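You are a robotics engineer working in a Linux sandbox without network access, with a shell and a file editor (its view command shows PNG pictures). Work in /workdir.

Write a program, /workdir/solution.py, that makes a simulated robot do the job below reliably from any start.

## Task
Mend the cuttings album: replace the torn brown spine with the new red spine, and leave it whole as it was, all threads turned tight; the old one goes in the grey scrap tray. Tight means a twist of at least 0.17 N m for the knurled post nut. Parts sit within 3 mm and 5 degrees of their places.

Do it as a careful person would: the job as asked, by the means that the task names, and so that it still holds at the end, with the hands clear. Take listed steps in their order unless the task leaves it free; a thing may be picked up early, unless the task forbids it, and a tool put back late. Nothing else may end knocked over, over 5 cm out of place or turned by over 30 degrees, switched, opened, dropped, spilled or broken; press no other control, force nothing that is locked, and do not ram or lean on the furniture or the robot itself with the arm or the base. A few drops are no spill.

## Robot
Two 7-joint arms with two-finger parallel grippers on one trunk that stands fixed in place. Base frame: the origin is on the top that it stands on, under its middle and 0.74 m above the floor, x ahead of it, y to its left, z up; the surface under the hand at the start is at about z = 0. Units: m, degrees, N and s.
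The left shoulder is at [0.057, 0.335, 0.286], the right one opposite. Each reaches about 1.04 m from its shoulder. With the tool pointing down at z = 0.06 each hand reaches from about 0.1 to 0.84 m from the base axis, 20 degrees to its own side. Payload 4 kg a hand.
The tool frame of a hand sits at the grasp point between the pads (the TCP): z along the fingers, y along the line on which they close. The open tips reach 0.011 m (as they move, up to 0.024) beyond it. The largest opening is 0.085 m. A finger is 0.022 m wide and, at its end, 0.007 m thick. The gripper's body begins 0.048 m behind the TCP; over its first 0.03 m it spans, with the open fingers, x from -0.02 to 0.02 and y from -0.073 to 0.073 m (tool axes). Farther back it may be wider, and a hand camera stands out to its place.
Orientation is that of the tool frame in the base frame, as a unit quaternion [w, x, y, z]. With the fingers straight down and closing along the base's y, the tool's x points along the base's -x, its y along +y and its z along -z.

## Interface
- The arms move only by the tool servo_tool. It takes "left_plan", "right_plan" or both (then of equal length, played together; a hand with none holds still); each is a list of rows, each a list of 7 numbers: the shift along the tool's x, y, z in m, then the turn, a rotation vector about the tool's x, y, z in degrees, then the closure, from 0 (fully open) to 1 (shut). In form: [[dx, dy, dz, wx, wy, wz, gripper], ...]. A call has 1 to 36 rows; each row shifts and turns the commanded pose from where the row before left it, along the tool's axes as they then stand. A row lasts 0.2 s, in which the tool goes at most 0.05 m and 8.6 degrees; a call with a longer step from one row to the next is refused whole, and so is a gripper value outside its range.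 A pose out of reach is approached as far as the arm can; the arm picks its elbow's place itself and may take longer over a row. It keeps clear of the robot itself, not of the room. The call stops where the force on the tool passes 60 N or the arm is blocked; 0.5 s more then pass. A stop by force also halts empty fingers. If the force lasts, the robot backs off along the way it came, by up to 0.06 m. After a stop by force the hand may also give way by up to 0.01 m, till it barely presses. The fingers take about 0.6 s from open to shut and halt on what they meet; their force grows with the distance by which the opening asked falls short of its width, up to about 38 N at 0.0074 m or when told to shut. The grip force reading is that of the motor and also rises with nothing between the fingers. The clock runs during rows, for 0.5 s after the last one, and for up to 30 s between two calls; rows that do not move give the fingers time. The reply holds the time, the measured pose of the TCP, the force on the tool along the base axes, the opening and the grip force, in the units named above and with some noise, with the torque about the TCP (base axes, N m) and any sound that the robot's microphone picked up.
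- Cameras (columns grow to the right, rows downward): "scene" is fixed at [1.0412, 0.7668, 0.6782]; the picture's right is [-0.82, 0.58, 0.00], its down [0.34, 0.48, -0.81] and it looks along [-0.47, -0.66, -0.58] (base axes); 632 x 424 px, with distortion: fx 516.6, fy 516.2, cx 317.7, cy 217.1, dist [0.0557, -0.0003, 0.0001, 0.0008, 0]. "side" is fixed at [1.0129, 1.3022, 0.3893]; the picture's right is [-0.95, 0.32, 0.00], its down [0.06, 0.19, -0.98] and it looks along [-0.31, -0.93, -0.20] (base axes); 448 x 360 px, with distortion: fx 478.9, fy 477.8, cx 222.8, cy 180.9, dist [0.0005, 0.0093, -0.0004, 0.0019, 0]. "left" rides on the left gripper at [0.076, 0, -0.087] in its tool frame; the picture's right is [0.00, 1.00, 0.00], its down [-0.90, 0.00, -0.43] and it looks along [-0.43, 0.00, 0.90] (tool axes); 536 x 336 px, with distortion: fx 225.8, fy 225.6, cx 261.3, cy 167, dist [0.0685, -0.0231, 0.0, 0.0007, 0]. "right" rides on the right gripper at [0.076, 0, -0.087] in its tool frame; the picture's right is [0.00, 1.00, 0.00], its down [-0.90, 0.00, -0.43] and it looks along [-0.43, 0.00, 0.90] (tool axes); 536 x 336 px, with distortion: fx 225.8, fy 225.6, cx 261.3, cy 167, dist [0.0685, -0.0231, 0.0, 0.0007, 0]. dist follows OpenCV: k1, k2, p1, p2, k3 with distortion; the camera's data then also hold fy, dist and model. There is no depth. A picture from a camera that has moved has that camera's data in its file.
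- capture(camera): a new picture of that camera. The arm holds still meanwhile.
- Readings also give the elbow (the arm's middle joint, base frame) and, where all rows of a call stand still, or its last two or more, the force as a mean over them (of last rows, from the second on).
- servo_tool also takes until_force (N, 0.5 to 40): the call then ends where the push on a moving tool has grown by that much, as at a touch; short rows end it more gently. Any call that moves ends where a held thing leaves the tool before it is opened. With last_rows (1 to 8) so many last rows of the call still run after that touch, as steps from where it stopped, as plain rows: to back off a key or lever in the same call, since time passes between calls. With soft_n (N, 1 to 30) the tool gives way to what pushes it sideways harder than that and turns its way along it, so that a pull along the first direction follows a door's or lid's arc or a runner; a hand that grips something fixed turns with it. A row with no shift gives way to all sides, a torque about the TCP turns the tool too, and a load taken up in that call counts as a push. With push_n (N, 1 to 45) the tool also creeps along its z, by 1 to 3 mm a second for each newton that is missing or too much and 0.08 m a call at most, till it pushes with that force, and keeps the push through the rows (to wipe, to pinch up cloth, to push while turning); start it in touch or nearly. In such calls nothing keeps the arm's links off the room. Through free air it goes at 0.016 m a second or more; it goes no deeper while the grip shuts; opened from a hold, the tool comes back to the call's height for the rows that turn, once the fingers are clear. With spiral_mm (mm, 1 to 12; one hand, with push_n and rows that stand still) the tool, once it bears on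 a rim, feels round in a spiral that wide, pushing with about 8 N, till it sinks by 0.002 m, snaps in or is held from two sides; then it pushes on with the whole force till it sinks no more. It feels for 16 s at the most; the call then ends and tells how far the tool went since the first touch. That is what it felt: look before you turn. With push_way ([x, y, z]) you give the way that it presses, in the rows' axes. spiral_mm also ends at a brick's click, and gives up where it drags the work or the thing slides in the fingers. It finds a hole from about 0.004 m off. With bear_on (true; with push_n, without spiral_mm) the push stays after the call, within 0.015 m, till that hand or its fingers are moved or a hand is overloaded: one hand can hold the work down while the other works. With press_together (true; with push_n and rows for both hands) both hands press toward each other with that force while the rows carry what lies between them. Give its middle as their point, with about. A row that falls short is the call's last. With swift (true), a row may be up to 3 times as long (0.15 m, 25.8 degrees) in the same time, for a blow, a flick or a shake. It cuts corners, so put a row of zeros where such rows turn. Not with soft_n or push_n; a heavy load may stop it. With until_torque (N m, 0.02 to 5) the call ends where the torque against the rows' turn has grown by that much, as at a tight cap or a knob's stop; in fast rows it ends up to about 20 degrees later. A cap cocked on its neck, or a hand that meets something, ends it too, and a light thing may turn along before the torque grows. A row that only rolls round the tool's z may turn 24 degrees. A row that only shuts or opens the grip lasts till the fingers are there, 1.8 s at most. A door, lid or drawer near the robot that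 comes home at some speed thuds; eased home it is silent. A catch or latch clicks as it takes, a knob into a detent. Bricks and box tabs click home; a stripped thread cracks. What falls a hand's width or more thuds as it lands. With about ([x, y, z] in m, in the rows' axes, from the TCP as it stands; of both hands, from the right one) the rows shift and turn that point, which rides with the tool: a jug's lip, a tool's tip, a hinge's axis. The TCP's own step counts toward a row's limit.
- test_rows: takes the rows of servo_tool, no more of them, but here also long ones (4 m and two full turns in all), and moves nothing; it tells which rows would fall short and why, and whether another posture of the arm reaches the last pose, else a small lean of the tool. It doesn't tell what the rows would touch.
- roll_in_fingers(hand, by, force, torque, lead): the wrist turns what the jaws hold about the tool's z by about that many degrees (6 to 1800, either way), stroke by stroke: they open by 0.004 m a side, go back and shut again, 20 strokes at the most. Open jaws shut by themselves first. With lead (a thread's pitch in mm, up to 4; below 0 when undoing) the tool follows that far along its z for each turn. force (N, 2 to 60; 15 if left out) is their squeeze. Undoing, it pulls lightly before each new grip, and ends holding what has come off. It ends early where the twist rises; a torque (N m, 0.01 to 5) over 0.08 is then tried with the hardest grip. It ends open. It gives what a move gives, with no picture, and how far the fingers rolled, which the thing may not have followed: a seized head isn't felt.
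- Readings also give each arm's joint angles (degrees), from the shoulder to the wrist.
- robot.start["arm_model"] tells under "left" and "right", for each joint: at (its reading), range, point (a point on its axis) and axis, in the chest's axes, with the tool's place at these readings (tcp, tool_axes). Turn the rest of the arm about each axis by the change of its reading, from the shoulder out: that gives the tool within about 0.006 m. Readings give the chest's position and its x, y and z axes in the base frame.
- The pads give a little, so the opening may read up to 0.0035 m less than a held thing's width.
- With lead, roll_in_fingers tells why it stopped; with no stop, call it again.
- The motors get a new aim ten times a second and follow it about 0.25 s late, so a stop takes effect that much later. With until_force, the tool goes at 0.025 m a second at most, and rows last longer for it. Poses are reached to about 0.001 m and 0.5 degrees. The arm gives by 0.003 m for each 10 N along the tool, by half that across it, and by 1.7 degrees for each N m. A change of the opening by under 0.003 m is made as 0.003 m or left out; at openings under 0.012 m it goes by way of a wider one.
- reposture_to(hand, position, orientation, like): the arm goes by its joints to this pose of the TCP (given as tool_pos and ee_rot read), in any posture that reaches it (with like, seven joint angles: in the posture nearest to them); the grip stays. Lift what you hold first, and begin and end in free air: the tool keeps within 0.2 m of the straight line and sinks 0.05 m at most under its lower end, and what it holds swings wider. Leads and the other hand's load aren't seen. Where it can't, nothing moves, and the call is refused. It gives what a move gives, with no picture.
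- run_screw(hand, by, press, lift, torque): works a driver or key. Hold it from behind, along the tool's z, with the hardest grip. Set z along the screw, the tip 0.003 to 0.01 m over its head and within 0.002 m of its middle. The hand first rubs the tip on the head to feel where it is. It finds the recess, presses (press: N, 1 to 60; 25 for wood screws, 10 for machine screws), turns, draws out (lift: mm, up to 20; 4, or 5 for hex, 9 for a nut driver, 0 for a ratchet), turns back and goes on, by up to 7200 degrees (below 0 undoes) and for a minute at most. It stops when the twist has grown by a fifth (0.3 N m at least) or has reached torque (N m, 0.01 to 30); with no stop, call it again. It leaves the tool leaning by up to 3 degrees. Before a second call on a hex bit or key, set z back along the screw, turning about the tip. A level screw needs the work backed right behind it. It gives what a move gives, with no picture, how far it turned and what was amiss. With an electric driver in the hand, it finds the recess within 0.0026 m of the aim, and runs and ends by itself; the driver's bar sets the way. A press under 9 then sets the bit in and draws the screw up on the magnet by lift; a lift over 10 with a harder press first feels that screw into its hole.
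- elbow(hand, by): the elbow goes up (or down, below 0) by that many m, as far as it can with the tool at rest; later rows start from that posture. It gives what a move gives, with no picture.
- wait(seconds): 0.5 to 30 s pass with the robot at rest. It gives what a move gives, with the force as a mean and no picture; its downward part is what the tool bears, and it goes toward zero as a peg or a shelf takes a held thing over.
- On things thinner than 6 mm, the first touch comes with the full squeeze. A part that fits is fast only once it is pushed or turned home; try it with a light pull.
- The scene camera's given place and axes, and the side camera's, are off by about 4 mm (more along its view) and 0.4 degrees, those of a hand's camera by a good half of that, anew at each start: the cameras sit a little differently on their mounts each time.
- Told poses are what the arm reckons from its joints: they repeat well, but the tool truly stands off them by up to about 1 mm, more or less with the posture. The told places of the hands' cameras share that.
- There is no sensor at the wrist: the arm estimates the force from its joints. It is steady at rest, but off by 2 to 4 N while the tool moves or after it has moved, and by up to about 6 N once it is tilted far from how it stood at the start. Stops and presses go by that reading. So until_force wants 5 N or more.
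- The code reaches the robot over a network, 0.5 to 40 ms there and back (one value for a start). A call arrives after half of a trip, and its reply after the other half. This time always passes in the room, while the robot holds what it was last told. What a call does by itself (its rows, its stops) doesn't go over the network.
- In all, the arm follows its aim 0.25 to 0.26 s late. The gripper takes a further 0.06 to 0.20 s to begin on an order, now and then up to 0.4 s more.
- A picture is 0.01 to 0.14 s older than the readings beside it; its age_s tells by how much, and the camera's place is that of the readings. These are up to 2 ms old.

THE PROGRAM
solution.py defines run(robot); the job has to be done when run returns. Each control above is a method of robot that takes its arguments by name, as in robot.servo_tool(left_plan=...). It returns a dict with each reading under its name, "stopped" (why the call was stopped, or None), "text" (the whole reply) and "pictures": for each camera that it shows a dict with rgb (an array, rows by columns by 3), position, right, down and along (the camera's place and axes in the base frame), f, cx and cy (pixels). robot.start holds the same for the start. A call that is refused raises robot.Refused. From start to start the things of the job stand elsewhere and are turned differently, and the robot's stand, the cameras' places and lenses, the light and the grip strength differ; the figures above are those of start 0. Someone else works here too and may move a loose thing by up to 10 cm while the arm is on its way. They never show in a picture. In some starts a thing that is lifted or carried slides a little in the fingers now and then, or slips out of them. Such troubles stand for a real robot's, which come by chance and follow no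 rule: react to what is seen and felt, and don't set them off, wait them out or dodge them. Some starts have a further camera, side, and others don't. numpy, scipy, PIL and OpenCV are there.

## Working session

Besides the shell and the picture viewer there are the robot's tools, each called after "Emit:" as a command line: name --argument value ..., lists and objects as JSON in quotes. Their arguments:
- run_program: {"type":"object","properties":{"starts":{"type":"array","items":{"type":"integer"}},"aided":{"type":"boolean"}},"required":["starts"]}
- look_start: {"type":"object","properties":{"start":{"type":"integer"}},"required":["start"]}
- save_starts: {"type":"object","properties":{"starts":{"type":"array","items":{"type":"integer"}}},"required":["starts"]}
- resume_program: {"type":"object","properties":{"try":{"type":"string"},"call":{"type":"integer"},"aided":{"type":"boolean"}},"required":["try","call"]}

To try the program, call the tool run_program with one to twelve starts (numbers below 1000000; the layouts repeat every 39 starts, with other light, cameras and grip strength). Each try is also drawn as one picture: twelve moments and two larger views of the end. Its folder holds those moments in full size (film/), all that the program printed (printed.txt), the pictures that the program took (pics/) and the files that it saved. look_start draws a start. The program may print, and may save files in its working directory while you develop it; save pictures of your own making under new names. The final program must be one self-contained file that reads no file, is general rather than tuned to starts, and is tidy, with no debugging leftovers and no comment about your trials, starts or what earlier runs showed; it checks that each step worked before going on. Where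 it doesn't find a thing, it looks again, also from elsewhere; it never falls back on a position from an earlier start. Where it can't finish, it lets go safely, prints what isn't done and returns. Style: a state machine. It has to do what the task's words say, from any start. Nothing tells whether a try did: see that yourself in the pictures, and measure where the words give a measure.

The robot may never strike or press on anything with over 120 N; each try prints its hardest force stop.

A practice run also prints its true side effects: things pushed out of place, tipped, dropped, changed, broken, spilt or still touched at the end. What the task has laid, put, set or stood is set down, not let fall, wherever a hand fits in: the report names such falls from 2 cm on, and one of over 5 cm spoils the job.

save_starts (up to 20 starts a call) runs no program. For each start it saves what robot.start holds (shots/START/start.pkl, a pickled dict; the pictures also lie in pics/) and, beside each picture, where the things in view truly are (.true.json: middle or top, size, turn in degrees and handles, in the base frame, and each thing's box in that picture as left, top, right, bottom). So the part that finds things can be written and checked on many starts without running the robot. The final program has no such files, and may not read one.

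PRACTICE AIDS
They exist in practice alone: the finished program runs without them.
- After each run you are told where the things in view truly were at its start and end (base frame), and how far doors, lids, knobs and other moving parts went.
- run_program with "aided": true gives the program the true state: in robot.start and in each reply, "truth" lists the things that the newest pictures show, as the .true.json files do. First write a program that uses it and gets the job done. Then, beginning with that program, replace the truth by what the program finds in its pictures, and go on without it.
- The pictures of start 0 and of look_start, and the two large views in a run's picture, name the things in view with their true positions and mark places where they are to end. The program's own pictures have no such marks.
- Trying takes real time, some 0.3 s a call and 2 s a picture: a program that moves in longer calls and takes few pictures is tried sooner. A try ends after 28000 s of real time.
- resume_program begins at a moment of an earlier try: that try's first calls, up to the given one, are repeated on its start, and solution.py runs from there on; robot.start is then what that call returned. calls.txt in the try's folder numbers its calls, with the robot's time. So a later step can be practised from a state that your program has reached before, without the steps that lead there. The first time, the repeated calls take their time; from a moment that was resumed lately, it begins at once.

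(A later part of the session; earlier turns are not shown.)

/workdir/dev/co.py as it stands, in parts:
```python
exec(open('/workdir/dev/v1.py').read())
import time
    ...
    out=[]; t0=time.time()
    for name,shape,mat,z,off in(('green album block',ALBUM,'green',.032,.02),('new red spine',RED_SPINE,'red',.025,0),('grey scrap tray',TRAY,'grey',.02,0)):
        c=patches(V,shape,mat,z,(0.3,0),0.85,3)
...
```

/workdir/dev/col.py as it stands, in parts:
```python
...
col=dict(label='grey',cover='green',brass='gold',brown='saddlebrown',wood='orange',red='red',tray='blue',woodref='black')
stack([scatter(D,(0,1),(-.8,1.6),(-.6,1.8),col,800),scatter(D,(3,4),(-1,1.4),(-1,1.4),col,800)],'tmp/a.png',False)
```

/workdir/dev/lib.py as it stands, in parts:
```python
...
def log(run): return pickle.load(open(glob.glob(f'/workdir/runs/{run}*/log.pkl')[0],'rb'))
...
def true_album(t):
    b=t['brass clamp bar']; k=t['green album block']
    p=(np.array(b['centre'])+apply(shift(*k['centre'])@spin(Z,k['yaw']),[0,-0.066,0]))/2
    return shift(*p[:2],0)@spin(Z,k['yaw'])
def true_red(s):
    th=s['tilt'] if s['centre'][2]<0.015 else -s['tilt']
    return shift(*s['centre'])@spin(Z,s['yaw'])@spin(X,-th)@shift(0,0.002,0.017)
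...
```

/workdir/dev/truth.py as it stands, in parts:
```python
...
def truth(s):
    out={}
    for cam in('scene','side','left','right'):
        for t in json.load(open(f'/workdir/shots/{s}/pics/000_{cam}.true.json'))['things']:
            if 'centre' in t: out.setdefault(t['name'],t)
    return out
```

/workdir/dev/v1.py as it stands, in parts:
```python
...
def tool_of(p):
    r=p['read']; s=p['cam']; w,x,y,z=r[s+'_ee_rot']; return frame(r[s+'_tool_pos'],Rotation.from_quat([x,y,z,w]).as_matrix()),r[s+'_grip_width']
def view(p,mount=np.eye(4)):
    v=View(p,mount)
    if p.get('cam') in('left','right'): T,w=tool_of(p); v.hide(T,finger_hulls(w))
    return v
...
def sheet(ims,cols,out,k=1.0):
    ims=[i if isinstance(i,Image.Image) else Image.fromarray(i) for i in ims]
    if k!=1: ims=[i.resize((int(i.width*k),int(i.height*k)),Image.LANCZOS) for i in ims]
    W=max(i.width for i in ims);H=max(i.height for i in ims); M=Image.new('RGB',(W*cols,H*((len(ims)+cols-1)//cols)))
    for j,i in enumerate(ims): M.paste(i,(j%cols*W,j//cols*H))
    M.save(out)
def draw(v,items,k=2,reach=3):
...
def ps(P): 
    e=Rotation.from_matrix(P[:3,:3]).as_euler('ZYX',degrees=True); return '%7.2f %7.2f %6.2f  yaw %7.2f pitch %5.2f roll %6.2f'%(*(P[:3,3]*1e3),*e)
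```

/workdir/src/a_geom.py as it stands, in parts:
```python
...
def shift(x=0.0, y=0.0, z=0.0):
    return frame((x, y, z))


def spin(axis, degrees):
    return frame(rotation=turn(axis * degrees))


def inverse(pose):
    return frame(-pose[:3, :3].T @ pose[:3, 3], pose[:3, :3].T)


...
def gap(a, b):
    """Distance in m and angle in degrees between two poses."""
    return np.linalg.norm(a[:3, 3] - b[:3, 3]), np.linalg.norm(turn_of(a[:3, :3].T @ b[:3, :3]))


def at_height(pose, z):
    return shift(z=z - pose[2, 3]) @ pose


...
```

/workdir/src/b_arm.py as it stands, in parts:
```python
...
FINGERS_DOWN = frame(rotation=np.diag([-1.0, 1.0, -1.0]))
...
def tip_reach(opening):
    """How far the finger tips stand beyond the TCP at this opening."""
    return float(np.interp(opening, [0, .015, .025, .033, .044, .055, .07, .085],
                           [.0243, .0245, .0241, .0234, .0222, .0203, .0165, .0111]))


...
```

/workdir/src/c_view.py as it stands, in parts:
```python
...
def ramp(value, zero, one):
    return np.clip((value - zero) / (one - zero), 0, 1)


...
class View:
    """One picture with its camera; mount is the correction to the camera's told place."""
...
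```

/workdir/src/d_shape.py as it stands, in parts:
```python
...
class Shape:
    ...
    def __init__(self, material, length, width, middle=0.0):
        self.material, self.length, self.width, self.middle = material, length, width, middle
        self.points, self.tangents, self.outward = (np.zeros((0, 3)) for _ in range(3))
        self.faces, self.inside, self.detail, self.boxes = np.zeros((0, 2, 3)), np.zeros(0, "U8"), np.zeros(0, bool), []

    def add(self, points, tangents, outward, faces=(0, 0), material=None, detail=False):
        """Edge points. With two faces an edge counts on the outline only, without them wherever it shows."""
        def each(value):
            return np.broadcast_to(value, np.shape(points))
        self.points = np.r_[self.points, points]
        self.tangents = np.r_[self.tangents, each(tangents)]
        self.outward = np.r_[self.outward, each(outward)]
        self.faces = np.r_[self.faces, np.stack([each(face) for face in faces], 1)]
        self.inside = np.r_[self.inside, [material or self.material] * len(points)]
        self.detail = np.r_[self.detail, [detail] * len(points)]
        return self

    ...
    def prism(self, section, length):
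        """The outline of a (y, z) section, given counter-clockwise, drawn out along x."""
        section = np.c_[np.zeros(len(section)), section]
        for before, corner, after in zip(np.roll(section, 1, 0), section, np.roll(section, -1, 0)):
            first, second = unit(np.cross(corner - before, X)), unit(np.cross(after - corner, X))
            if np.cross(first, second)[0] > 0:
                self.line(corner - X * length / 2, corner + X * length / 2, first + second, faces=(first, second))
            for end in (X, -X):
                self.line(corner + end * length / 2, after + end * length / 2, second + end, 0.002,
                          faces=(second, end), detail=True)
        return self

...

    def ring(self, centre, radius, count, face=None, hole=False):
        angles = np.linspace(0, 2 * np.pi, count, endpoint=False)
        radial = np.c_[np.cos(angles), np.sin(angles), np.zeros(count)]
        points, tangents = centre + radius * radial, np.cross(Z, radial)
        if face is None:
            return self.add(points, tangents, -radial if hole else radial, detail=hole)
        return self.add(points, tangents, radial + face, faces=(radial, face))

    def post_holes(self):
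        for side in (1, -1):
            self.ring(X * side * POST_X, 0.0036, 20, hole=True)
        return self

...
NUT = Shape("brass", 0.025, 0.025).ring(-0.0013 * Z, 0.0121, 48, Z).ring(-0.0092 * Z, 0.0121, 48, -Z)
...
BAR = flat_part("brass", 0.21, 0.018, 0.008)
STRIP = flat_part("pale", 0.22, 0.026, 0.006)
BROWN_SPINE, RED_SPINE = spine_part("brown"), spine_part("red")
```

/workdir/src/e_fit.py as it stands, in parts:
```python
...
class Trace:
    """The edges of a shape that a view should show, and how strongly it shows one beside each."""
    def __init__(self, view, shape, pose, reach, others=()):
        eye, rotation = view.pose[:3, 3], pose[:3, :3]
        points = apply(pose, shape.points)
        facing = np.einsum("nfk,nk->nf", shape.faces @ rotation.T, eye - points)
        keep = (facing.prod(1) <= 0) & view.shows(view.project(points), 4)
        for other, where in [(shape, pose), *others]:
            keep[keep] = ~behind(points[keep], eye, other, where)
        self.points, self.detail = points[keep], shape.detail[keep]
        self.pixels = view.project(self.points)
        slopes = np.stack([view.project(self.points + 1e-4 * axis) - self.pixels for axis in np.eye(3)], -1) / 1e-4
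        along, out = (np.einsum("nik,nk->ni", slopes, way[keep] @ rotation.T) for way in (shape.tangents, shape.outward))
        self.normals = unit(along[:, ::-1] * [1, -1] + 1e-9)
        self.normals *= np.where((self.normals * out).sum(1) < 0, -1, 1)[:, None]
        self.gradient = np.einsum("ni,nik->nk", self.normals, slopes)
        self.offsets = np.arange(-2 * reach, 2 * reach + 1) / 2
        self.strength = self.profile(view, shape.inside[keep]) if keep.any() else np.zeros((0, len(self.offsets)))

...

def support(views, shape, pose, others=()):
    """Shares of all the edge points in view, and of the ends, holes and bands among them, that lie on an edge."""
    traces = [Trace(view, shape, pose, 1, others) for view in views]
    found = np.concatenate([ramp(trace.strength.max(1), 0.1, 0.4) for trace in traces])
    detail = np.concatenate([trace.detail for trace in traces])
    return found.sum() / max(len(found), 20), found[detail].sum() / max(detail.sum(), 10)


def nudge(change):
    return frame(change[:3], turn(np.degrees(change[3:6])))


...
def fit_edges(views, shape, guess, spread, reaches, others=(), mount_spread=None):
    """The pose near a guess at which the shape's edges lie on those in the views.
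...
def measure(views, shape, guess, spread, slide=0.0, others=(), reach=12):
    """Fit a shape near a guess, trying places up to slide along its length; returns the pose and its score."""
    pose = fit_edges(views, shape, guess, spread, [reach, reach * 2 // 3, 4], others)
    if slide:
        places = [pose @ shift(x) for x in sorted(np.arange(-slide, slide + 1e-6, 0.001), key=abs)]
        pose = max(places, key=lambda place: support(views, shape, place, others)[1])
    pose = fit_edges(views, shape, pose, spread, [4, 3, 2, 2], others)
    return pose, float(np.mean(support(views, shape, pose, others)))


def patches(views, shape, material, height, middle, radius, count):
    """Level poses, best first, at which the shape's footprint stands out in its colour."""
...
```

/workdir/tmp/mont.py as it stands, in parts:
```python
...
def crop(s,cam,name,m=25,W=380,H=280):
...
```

```bash
cd /workdir && cat >> dev/v1.py <<'EOF'
def oth(A): return [(BROWN_SPINE,A@shift(z=.04)),(STRIP,A@shift(z=.046)),(BAR,A@shift(z=.054)),(NUT,A@shift(.075,0,.064)),(NUT,A@shift(-.075,0,.064))]
def mount_of(L,s,cam,tags=('cal','album')):
    V=[view(p) for p in L if p['cam']==cam and p['tag'] in tags]; A0=true_album(truth(s))
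    A=fit_edges(V,ALBUM,A0,[.01,.01,0,0,0,3],[12,8,4,3,2,2],oth(A0),[.003,.003,.004,.3,.3,.3]); return V[0].mount,A
EOF
cat > dev/red.py <<'EOF'
exec(open('/workdir/dev/v1.py').read())
import time
ims=[]
for run,s in [('010',s) for s in(5,9,16,19,29,35,36,33)]+[('006',s) for s in (0,2,3,4,14,23)]:
    L=pickle.load(open(f'/workdir/runs/{run}_start{s}/log.pkl','rb')); M,A=mount_of(L,s,'left'); S=true_red(truth(s)['new red spine'])
    VV=[view(p,M) for p in L if p['tag']=='red']
    for V in (VV,VV[:1],VV[1:]):
        t0=time.time(); R=[]
        for c in patches(V,RED_SPINE,'red',.03,S[:2,3]+0.03,0.12,1):
            for flip in(0,180):
                for z,roll in((.041,8),(.018,-33)):
                    g=at_height(c,z)@spin(Z,flip)@shift(0,0.002 if roll>0 else 0.011)@spin(X,roll)
                    R.append(measure(V,RED_SPINE,g,[.01,.008,.008,12,2,4],0.008)+((flip,roll),))
        R.sort(key=lambda r:-r[1]); P=R[0][0]
        wrong=[r[1] for r in R if gap(r[0],P)[1]>8]
        print(s,len(V),ps(inverse(S)@P),'sc %.2f next %.2f'%(R[0][1],max(wrong+[0])),'%.1fs'%(time.time()-t0))
        if len(V)==2: ims.append(draw(V[0],[(RED_SPINE,P,[])],1))
sheet(ims,4,'tmp/a.png',0.93)
EOF
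python3 dev/red.py
```

```text
5 2   -2.23    0.82   0.06  yaw    0.08 pitch -1.93 roll   1.44 sc 0.98 next 0.84 0.3s
5 1   -2.26    0.72   0.17  yaw    0.02 pitch -1.85 roll   3.05 sc 0.98 next 0.80 0.2s
5 1   -2.24   -2.57   0.38  yaw  179.91 pitch  1.70 roll   2.37 sc 0.91 next 0.50 0.2s
9 2    2.01    0.12   0.46  yaw   -0.74 pitch  0.00 roll   0.36 sc 0.91 next 0.82 0.3s
9 1    2.18    0.94  -0.12  yaw   -0.45 pitch  0.23 roll  -0.61 sc 0.93 next 0.81 0.2s
9 1   27.88   -0.31   0.32  yaw    0.63 pitch  1.66 roll  -0.22 sc 0.48 next 0.37 0.1s
16 2   -0.72    1.04   0.63  yaw    0.29 pitch  0.28 roll   1.44 sc 0.95 next 0.64 0.3s
16 1   -0.63    1.09   0.51  yaw    0.29 pitch  0.29 roll   1.42 sc 0.94 next 0.85 0.2s
16 1  -21.76    2.40  -1.37  yaw   -0.23 pitch -0.55 roll   0.61 sc 0.50 next 0.39 0.2s
19 2    0.77    0.76  -0.23  yaw   -0.45 pitch  0.07 roll   2.44 sc 0.97 next 0.88 0.3s
19 1   -1.68   -1.57 -29.31  yaw   -0.73 pitch  0.91 roll -27.15 sc 0.54 next 0.50 0.2s
19 1   -1.72    4.22 -21.37  yaw   -0.44 pitch -0.09 roll -16.62 sc 0.53 next 0.52 0.1s
29 2   -0.30   -1.99  -1.24  yaw   -0.21 pitch  0.41 roll   3.00 sc 0.94 next 0.61 0.3s
29 1   -0.75   -1.57  -2.02  yaw   -0.42 pitch  0.17 roll   2.08 sc 0.92 next 0.85 0.1s
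29 1  -17.47    1.64  -4.80  yaw   -0.34 pitch  0.15 roll  -0.00 sc 0.49 next 0.40 0.1s
35 2   -1.07   -3.96  -1.96  yaw  179.91 pitch -0.94 roll  -1.22 sc 0.89 next 0.48 0.3s
35 1   -0.73   -0.17  -0.68  yaw   -0.15 pitch  0.44 roll  -0.09 sc 0.96 next 0.89 0.2s
35 1    2.01    1.62 -20.85  yaw   -0.03 pitch  0.41 roll -22.08 sc 0.54 next 0.52 0.1s
36 2   -1.29   -0.36  -0.61  yaw    0.17 pitch -0.12 roll   3.14 sc 0.98 next 0.90 0.3s
36 1   -0.90   -0.33  -0.79  yaw    0.17 pitch -0.28 roll   2.15 sc 0.98 next 0.90 0.2s
36 1   17.92   -0.70  -3.60  yaw    0.06 pitch  0.35 roll   0.66 sc 0.49 next 0.44 0.1s
33 2   -0.13    2.13  -0.11  yaw   -0.47 pitch  0.18 roll  -0.69 sc 0.88 next 0.58 0.3s
33 1    0.25    3.90  -1.27  yaw    0.48 pitch  0.77 roll  -0.96 sc 0.90 next 0.62 0.2s
33 1   -0.12    1.79  -0.00  yaw   -0.52 pitch  0.23 roll  -0.18 sc 0.87 next 0.78 0.2s
0 2    2.50   -0.46  -0.53  yaw   -0.27 pitch  0.04 roll   1.10 sc 0.99 next 0.70 0.3s
0 1    2.36   -0.73  -0.81  yaw   -0.17 pitch -0.10 roll   1.23 sc 0.99 next 0.76 0.2s
0 1   -7.27   -9.46 -18.52  yaw -179.83 pitch  1.22 roll   6.28 sc 0.49 next 0.49 0.1s
2 2    0.31   -0.42  -0.73  yaw   -0.00 pitch -0.14 roll  -0.30 sc 0.97 next 0.81 0.3s
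2 1    0.44    0.89  -0.99  yaw   -0.05 pitch -0.04 roll  -1.89 sc 0.97 next 0.75 0.2s
2 1   25.92   -4.99   1.66  yaw    0.28 pitch  0.40 roll   7.32 sc 0.56 next 0.47 0.1s
3 2    1.01    1.89  -0.74  yaw    0.19 pitch  0.22 roll   0.72 sc 0.93 next 0.86 0.3s
3 1    0.58    1.88  -0.49  yaw    0.00 pitch -0.12 roll   0.06 sc 0.97 next 0.69 0.2s
3 1   27.37   -1.09   3.08  yaw    0.23 pitch  0.76 roll   5.06 sc 0.51 next 0.37 0.1s
4 2    1.20    2.07  -0.47  yaw    0.15 pitch -0.25 roll   0.77 sc 0.94 next 0.82 0.3s
4 1    1.24   -1.48  -0.40  yaw  179.88 pitch  0.21 roll   0.10 sc 0.93 next 0.93 0.2s
4 1  -19.10    3.25  -2.61  yaw   -0.01 pitch -0.47 roll   1.03 sc 0.50 next 0.44 0.1s
14 2   -2.91    0.85  -1.03  yaw    0.21 pitch -0.37 roll  -0.47 sc 0.92 next 0.62 0.3s
14 1   -2.85    1.32  -1.08  yaw    0.25 pitch -0.35 roll  -0.91 sc 0.92 next 0.63 0.2s
14 1   23.24   -1.14   1.13  yaw    1.16 pitch  1.07 roll   0.66 sc 0.51 next 0.40 0.2s
23 2    0.83    0.26  -0.29  yaw    0.08 pitch -0.15 roll   1.60 sc 0.94 next 0.65 0.3s
23 1    1.01   -0.05   0.01  yaw    0.18 pitch -0.10 roll   1.32 sc 0.92 next 0.88 0.2s
23 1  -19.89    2.87  -2.82  yaw   -0.21 pitch -0.58 roll   0.09 sc 0.51 next 0.43 0.2s
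```

View /workdir/tmp/a.png

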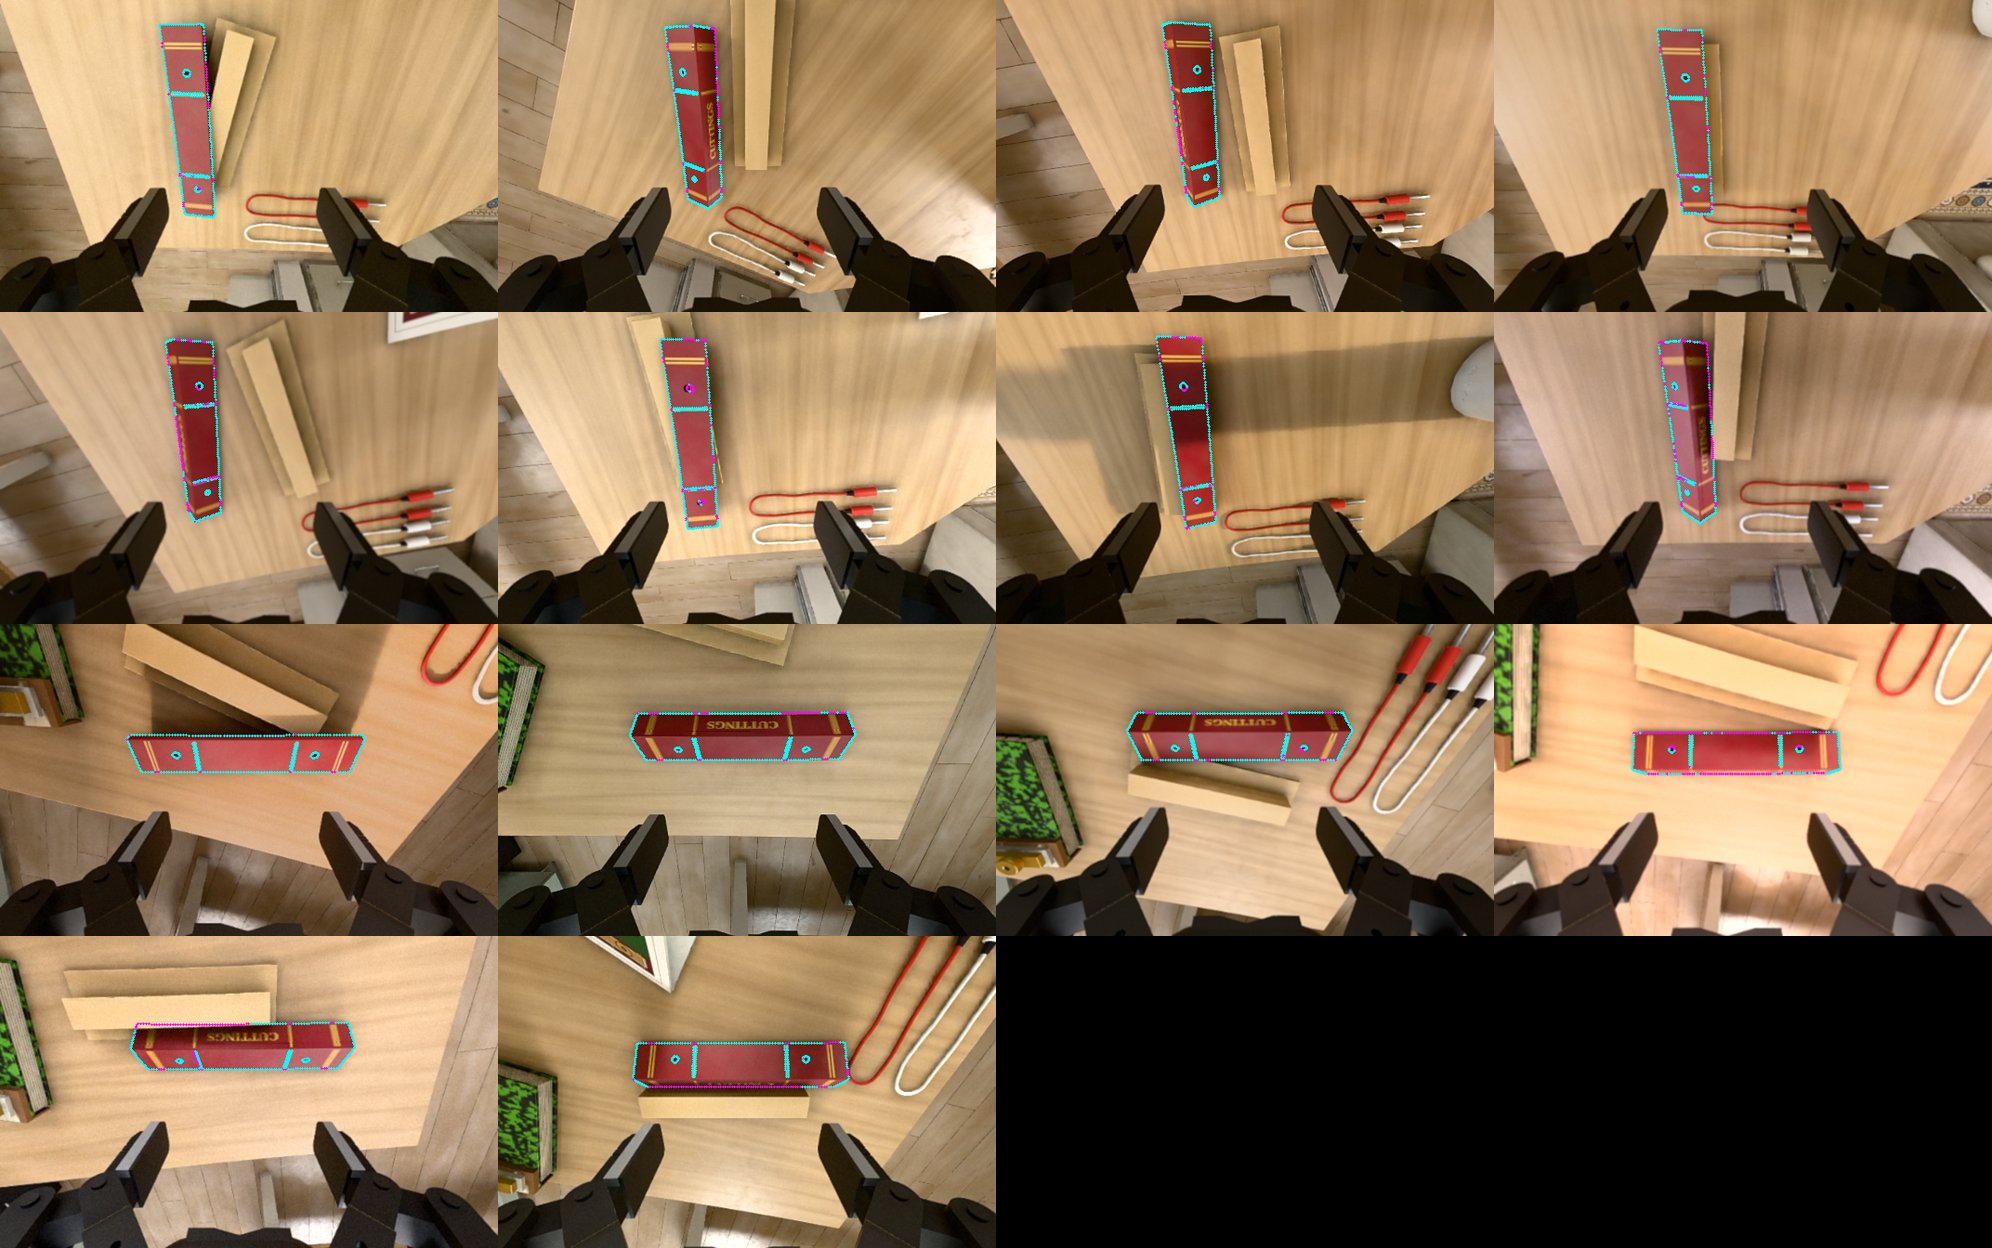

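```bash
cd /workdir && python3 - <<'EOF'
s=open('src/d_shape.py').read()
s=s.replace('self.faces, self.inside, self.detail, self.boxes = np.zeros((0, 2, 3)), np.zeros(0, "U8"), np.zeros(0, bool), []','self.faces, self.inside, self.kinds, self.boxes = np.zeros((0, 2, 3)), np.zeros(0, "U8"), np.zeros(0, "U8"), []')
s=s.replace('material=None, detail=False','material=None, kind="side"').replace('self.detail = np.r_[self.detail, [detail] * len(points)]','self.kinds = np.r_[self.kinds, [kind] * len(points)]')
s=s.replace('detail=True','kind="across"').replace('return self.add(points, tangents, -radial if hole else radial, detail=hole)','return self.add(points, tangents, -radial, kind="hole")')
s=s.replace('def ring(self, centre, radius, count, face=None, hole=False):','def ring(self, centre, radius, count, face=None):\n        """The rim of a face, or without one the rim of a hole."""').replace(', hole=True)',')')
open('src/d_shape.py','w').write(s)
s=open('src/e_fit.py').read()
s=s.replace('self.points, self.detail = points[keep], shape.detail[keep]','self.points, self.kinds = points[keep], shape.kinds[keep]')
a=s.index('def support'); b=s.index('def nudge')
s=s[:a]+'''def support(views, shape, pose, others=()):
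    """The share of the shape's edges that the views bear out; sides, cross edges and holes count alike."""
    traces = [Trace(view, shape, pose, 1, others) for view in views]
    found = np.concatenate([ramp(trace.strength[:, 1:-1].max(1), 0.1, 0.4) for trace in traces])
    kinds = np.concatenate([trace.kinds for trace in traces])
    groups = [found[kinds == kind] for kind in set(shape.kinds)]
    weights = [min(1.0, len(group) / 15) for group in groups]
    return sum(weight * group.mean() for weight, group in zip(weights, groups) if weight) / max(sum(weights), 1.5)


'''+s[b:]
s=s.replace('support(views, shape, place, others)[1]','support(views, shape, place, others)').replace('float(np.mean(support(views, shape, pose, others)))','support(views, shape, pose, others)')
open('src/e_fit.py','w').write(s)
EOF
cat > dev/inh.py <<'EOF'
exec(open('/workdir/dev/v1.py').read())
L=log('005'); M,A=mount_of(L,6,'left'); ims=[]
def held(p,shape,depth,M,y=0,sp=[.004,.001,.002,3,3,.7]):
    T,w=tool_of(p); v=view(p,M); G=T@FINGERS_DOWN@shift(0,y,depth-tip_reach(w))
    P,sc=measure([v],shape,G,sp,0.012 if shape is not NUT else 0,reach=9); print('held',p['tag'].ljust(15),ps(inverse(G)@P),'%.2f'%sc); ims.append(draw(v,[(shape,P,[])],1)); return P
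def lying(p,shape,G,o=()):
    v=view(p,M); P,sc=measure([v],shape,G,[.003,.003,.001,1,1,1.5 if shape is not NUT else 0],0.008 if shape is not NUT else 0,o,9); print('lies',p['tag'].ljust(15),ps(inverse(G)@P),'%.2f'%sc); ims.append(draw(v,[(shape,P,o)],1))
for i in(5,6,9,10): held(L[i],NUT,.006,M,sp=[.003,.001,.002,3,3,0])
for i in(13,14,15): held(L[i],BAR,.007,M)
for i in(18,19,20): held(L[i],STRIP,.005,M)
for i in(23,24,26): held(L[i],BROWN_SPINE,.007,M,.002)
lying(L[7],NUT,A@shift(.075,.135,.042)); lying(L[11],NUT,A@shift(-.075,.135,.042))
lying(L[12],BAR,A@shift(z=.054)); lying(L[16],BAR,A@shift(0,.102,.04)); lying(L[17],STRIP,A@shift(z=.046)); lying(L[21],STRIP,A@shift(0,.06,.038)); lying(L[22],BROWN_SPINE,A@shift(z=.04))
for s in(0,3,14):
    L=pickle.load(open(f'/workdir/runs/006_start{s}/log.pkl','rb')); M,A=mount_of(L,s,'left'); p=L[8]
    T,w=tool_of(p); v=view(p,M); R=[]
    for flip in(0,180):
        G=T@FINGERS_DOWN@spin(Z,flip)@shift(0,.002,.006-tip_reach(w)); P,sc=measure([v],RED_SPINE,G,[.004,.001,.003,8,3,.7],.012,reach=9); R.append((sc,P)); print(s,flip,ps(inverse(G)@P),'%.2f'%sc)
    ims.append(draw(v,[(RED_SPINE,max(R,key=lambda r:r[0])[1],[])],1))
sheet(ims,4,'tmp/a.png',0.93)
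EOF
python3 dev/inh.py
```

```text
held lifted             0.40    0.21   0.36  yaw    0.00 pitch -1.49 roll  -0.12 0.98
held carried           -1.37   -0.78   0.11  yaw    0.00 pitch -1.09 roll  -0.09 1.00
held lifted            -0.20    0.51   0.17  yaw   -0.00 pitch -0.84 roll  -0.01 0.78
held carried           -1.61   -0.61  -0.55  yaw   -0.00 pitch -0.46 roll   0.07 0.98
held bar gripped       -0.63   -0.97  -0.37  yaw    0.20 pitch -0.54 roll  -0.08 0.91
held bar lifted        -0.99   -1.50  -2.54  yaw    0.10 pitch -1.09 roll   0.28 0.84
held bar carried       -1.30   -1.01  -0.39  yaw    0.18 pitch  0.22 roll   0.14 1.00
held strip gripped     -1.34   -1.27   0.01  yaw    0.15 pitch  0.07 roll  -0.24 0.89
held strip lifted      -1.01   -1.35  -0.43  yaw    0.16 pitch  0.05 roll   0.50 0.95
held strip carried     -1.19   -1.44  -0.12  yaw    0.13 pitch  0.13 roll  -0.05 0.92
held spine gripped     -1.64   -1.22  -1.54  yaw    0.08 pitch  0.05 roll  -1.39 0.66
held spine lifted      -0.86   -1.76  -0.78  yaw    0.10 pitch -0.42 roll   4.32 0.89
held bare              -0.39   -1.46  -0.66  yaw   -0.02 pitch -0.22 roll   2.12 0.87
lies parked             0.26   -0.40   0.11  yaw   -0.00 pitch -0.11 roll   0.04 0.98
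lies parked            -1.90   -0.28  -0.03  yaw   -0.00 pitch -0.07 roll   0.04 1.00
lies bar on stack       0.38    0.37  -0.48  yaw    0.11 pitch  0.20 roll  -0.01 0.96
lies bar parked        -1.04   -1.91   0.13  yaw    0.12 pitch  0.24 roll  -0.01 1.00
lies strip on stack    -0.15   -0.27   0.55  yaw    0.16 pitch  0.42 roll  -0.01 0.93
lies strip parked       0.31   -0.05   0.80  yaw    0.09 pitch  0.52 roll   0.02 1.00
lies spine on stack    -0.67   -0.03  -1.63  yaw   -0.03 pitch -0.87 roll   0.14 0.85
0 0    3.70    0.04  -3.49  yaw   -0.36 pitch -0.87 roll  -0.10 0.95
0 180   -3.66   -0.12  -3.48  yaw   -0.30 pitch  0.91 roll   0.04 0.75
3 0   -0.08   -1.19  -0.79  yaw    0.03 pitch -0.58 roll  -0.39 0.69
3 180    0.07    1.14  -0.71  yaw    0.10 pitch  0.49 roll   0.43 0.96
14 0    2.55   -0.99  -0.20  yaw    0.55 pitch -0.77 roll   8.31 0.73
14 180   -2.55    0.94  -0.72  yaw    0.55 pitch  0.72 roll  -8.43 0.95
```

View /workdir/tmp/a.png

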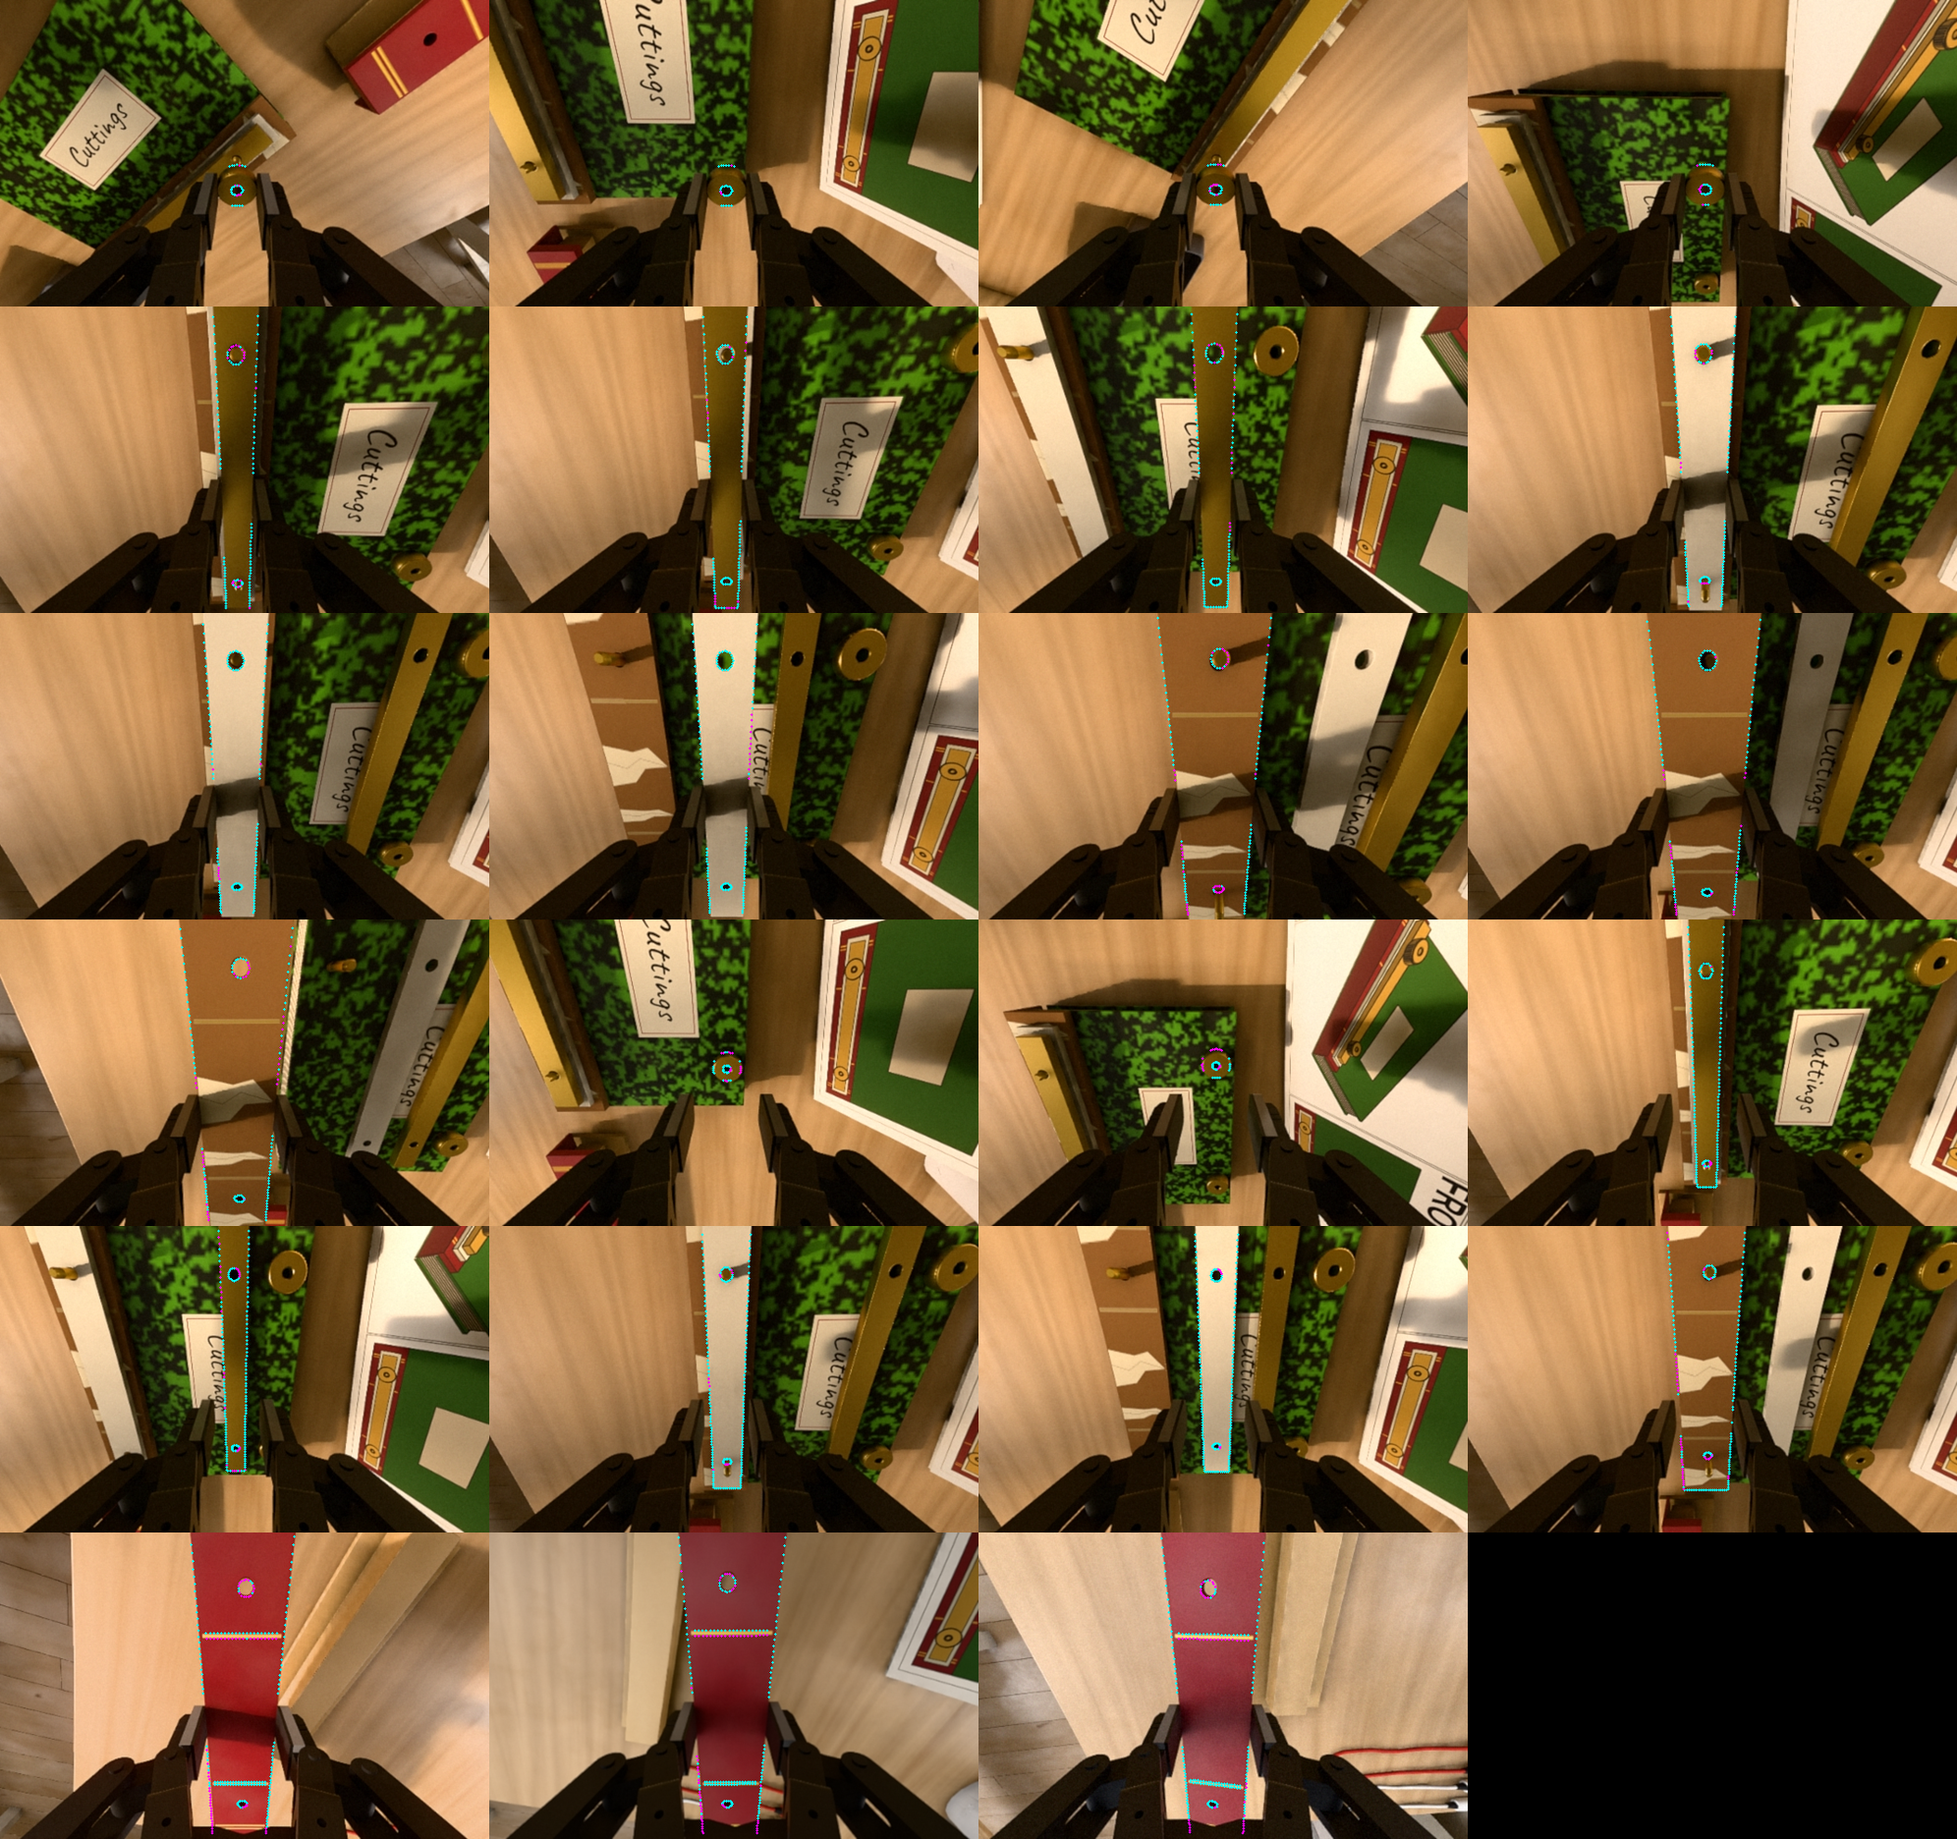

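```bash
cd /workdir && python3 - <<'EOF'
exec(open('/workdir/dev/v1.py').read())
L=log('005')
for i,p in enumerate(L[:27]):
    T,w=tool_of(p); v=View(p); print(i,p['tag'].ljust(15),ps(inverse(T)@v.told),p.get('age_s'))
print(L[5].keys())
ims=[Image.fromarray(L[i]['rgb']).crop((210,160,310,260)).resize((500,500),Image.LANCZOS) for i in (5,6,9,10,13,15,18,20)]
sheet(ims,4,'tmp/a.png')
EOF
```

```text
0 cal               74.52   -0.41 -86.20  yaw   90.05 pitch -0.03 roll -25.41 0.046
1 cal               76.51   -0.83 -86.20  yaw   89.91 pitch  0.00 roll -25.53 0.029
2 cal               76.50    0.79 -86.10  yaw   89.96 pitch  0.02 roll -25.50 0.016
3 cal               74.79    1.31 -86.30  yaw   90.07 pitch -0.05 roll -25.46 0.039
4 six               74.91   -0.55 -86.20  yaw   89.91 pitch -0.03 roll -25.42 0.019
5 lifted            74.55    0.53 -86.50  yaw   90.07 pitch -0.07 roll -25.45 0.032
6 carried           76.45   -0.67 -86.19  yaw   90.03 pitch  0.06 roll -25.45 0.022
7 parked            76.32   -0.97 -86.50  yaw   90.00 pitch  0.07 roll -25.53 0.031
8 six               74.77   -0.57 -86.27  yaw   89.96 pitch  0.06 roll -25.41 0.014
9 lifted            74.76    0.53 -86.27  yaw   90.02 pitch  0.01 roll -25.51 0.042
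10 carried           76.37   -0.79 -86.32  yaw   89.98 pitch  0.04 roll -25.40 0.033
11 parked            76.27   -0.87 -86.49  yaw   90.01 pitch  0.04 roll -25.44 0.038
12 bar on stack      76.44   -0.79 -86.59  yaw   90.00 pitch  0.03 roll -25.42 0.021
13 bar gripped       76.24   -0.99 -86.59  yaw   89.97 pitch  0.12 roll -25.45 0.03
14 bar lifted        76.34   -1.19 -86.49  yaw   90.00 pitch  0.04 roll -25.46 0.021
15 bar carried       76.35   -1.08 -86.39  yaw   89.95 pitch  0.16 roll -25.47 0.045
16 bar parked        75.95   -1.14 -86.29  yaw   89.97 pitch -0.02 roll -25.41 0.021
17 strip on stack    76.47   -1.01 -86.48  yaw   89.95 pitch  0.04 roll -25.53 0.029
18 strip gripped     76.45   -1.03 -86.39  yaw   89.96 pitch  0.07 roll -25.46 0.035
19 strip lifted      76.25   -1.04 -86.19  yaw   89.96 pitch  0.06 roll -25.44 0.026
20 strip carried     76.35   -1.18 -86.49  yaw   89.96 pitch  0.10 roll -25.41 0.04
21 strip parked      76.22   -0.71 -86.10  yaw   89.97 pitch  0.07 roll -25.52 0.016
22 spine on stack    76.31   -0.79 -86.32  yaw   89.98 pitch -0.03 roll -25.51 0.04
23 spine gripped     76.31   -1.34 -86.42  yaw   89.98 pitch  0.13 roll -25.52 0.042
24 spine lifted      76.21   -1.14 -86.12  yaw   89.96 pitch  0.01 roll -25.47 0.034Traceback (most recent call last):
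  File "<stdin>", line 4, in <module>
  File "<string>", line 3, in tool_of
KeyError: 'scene_ee_rot'
```

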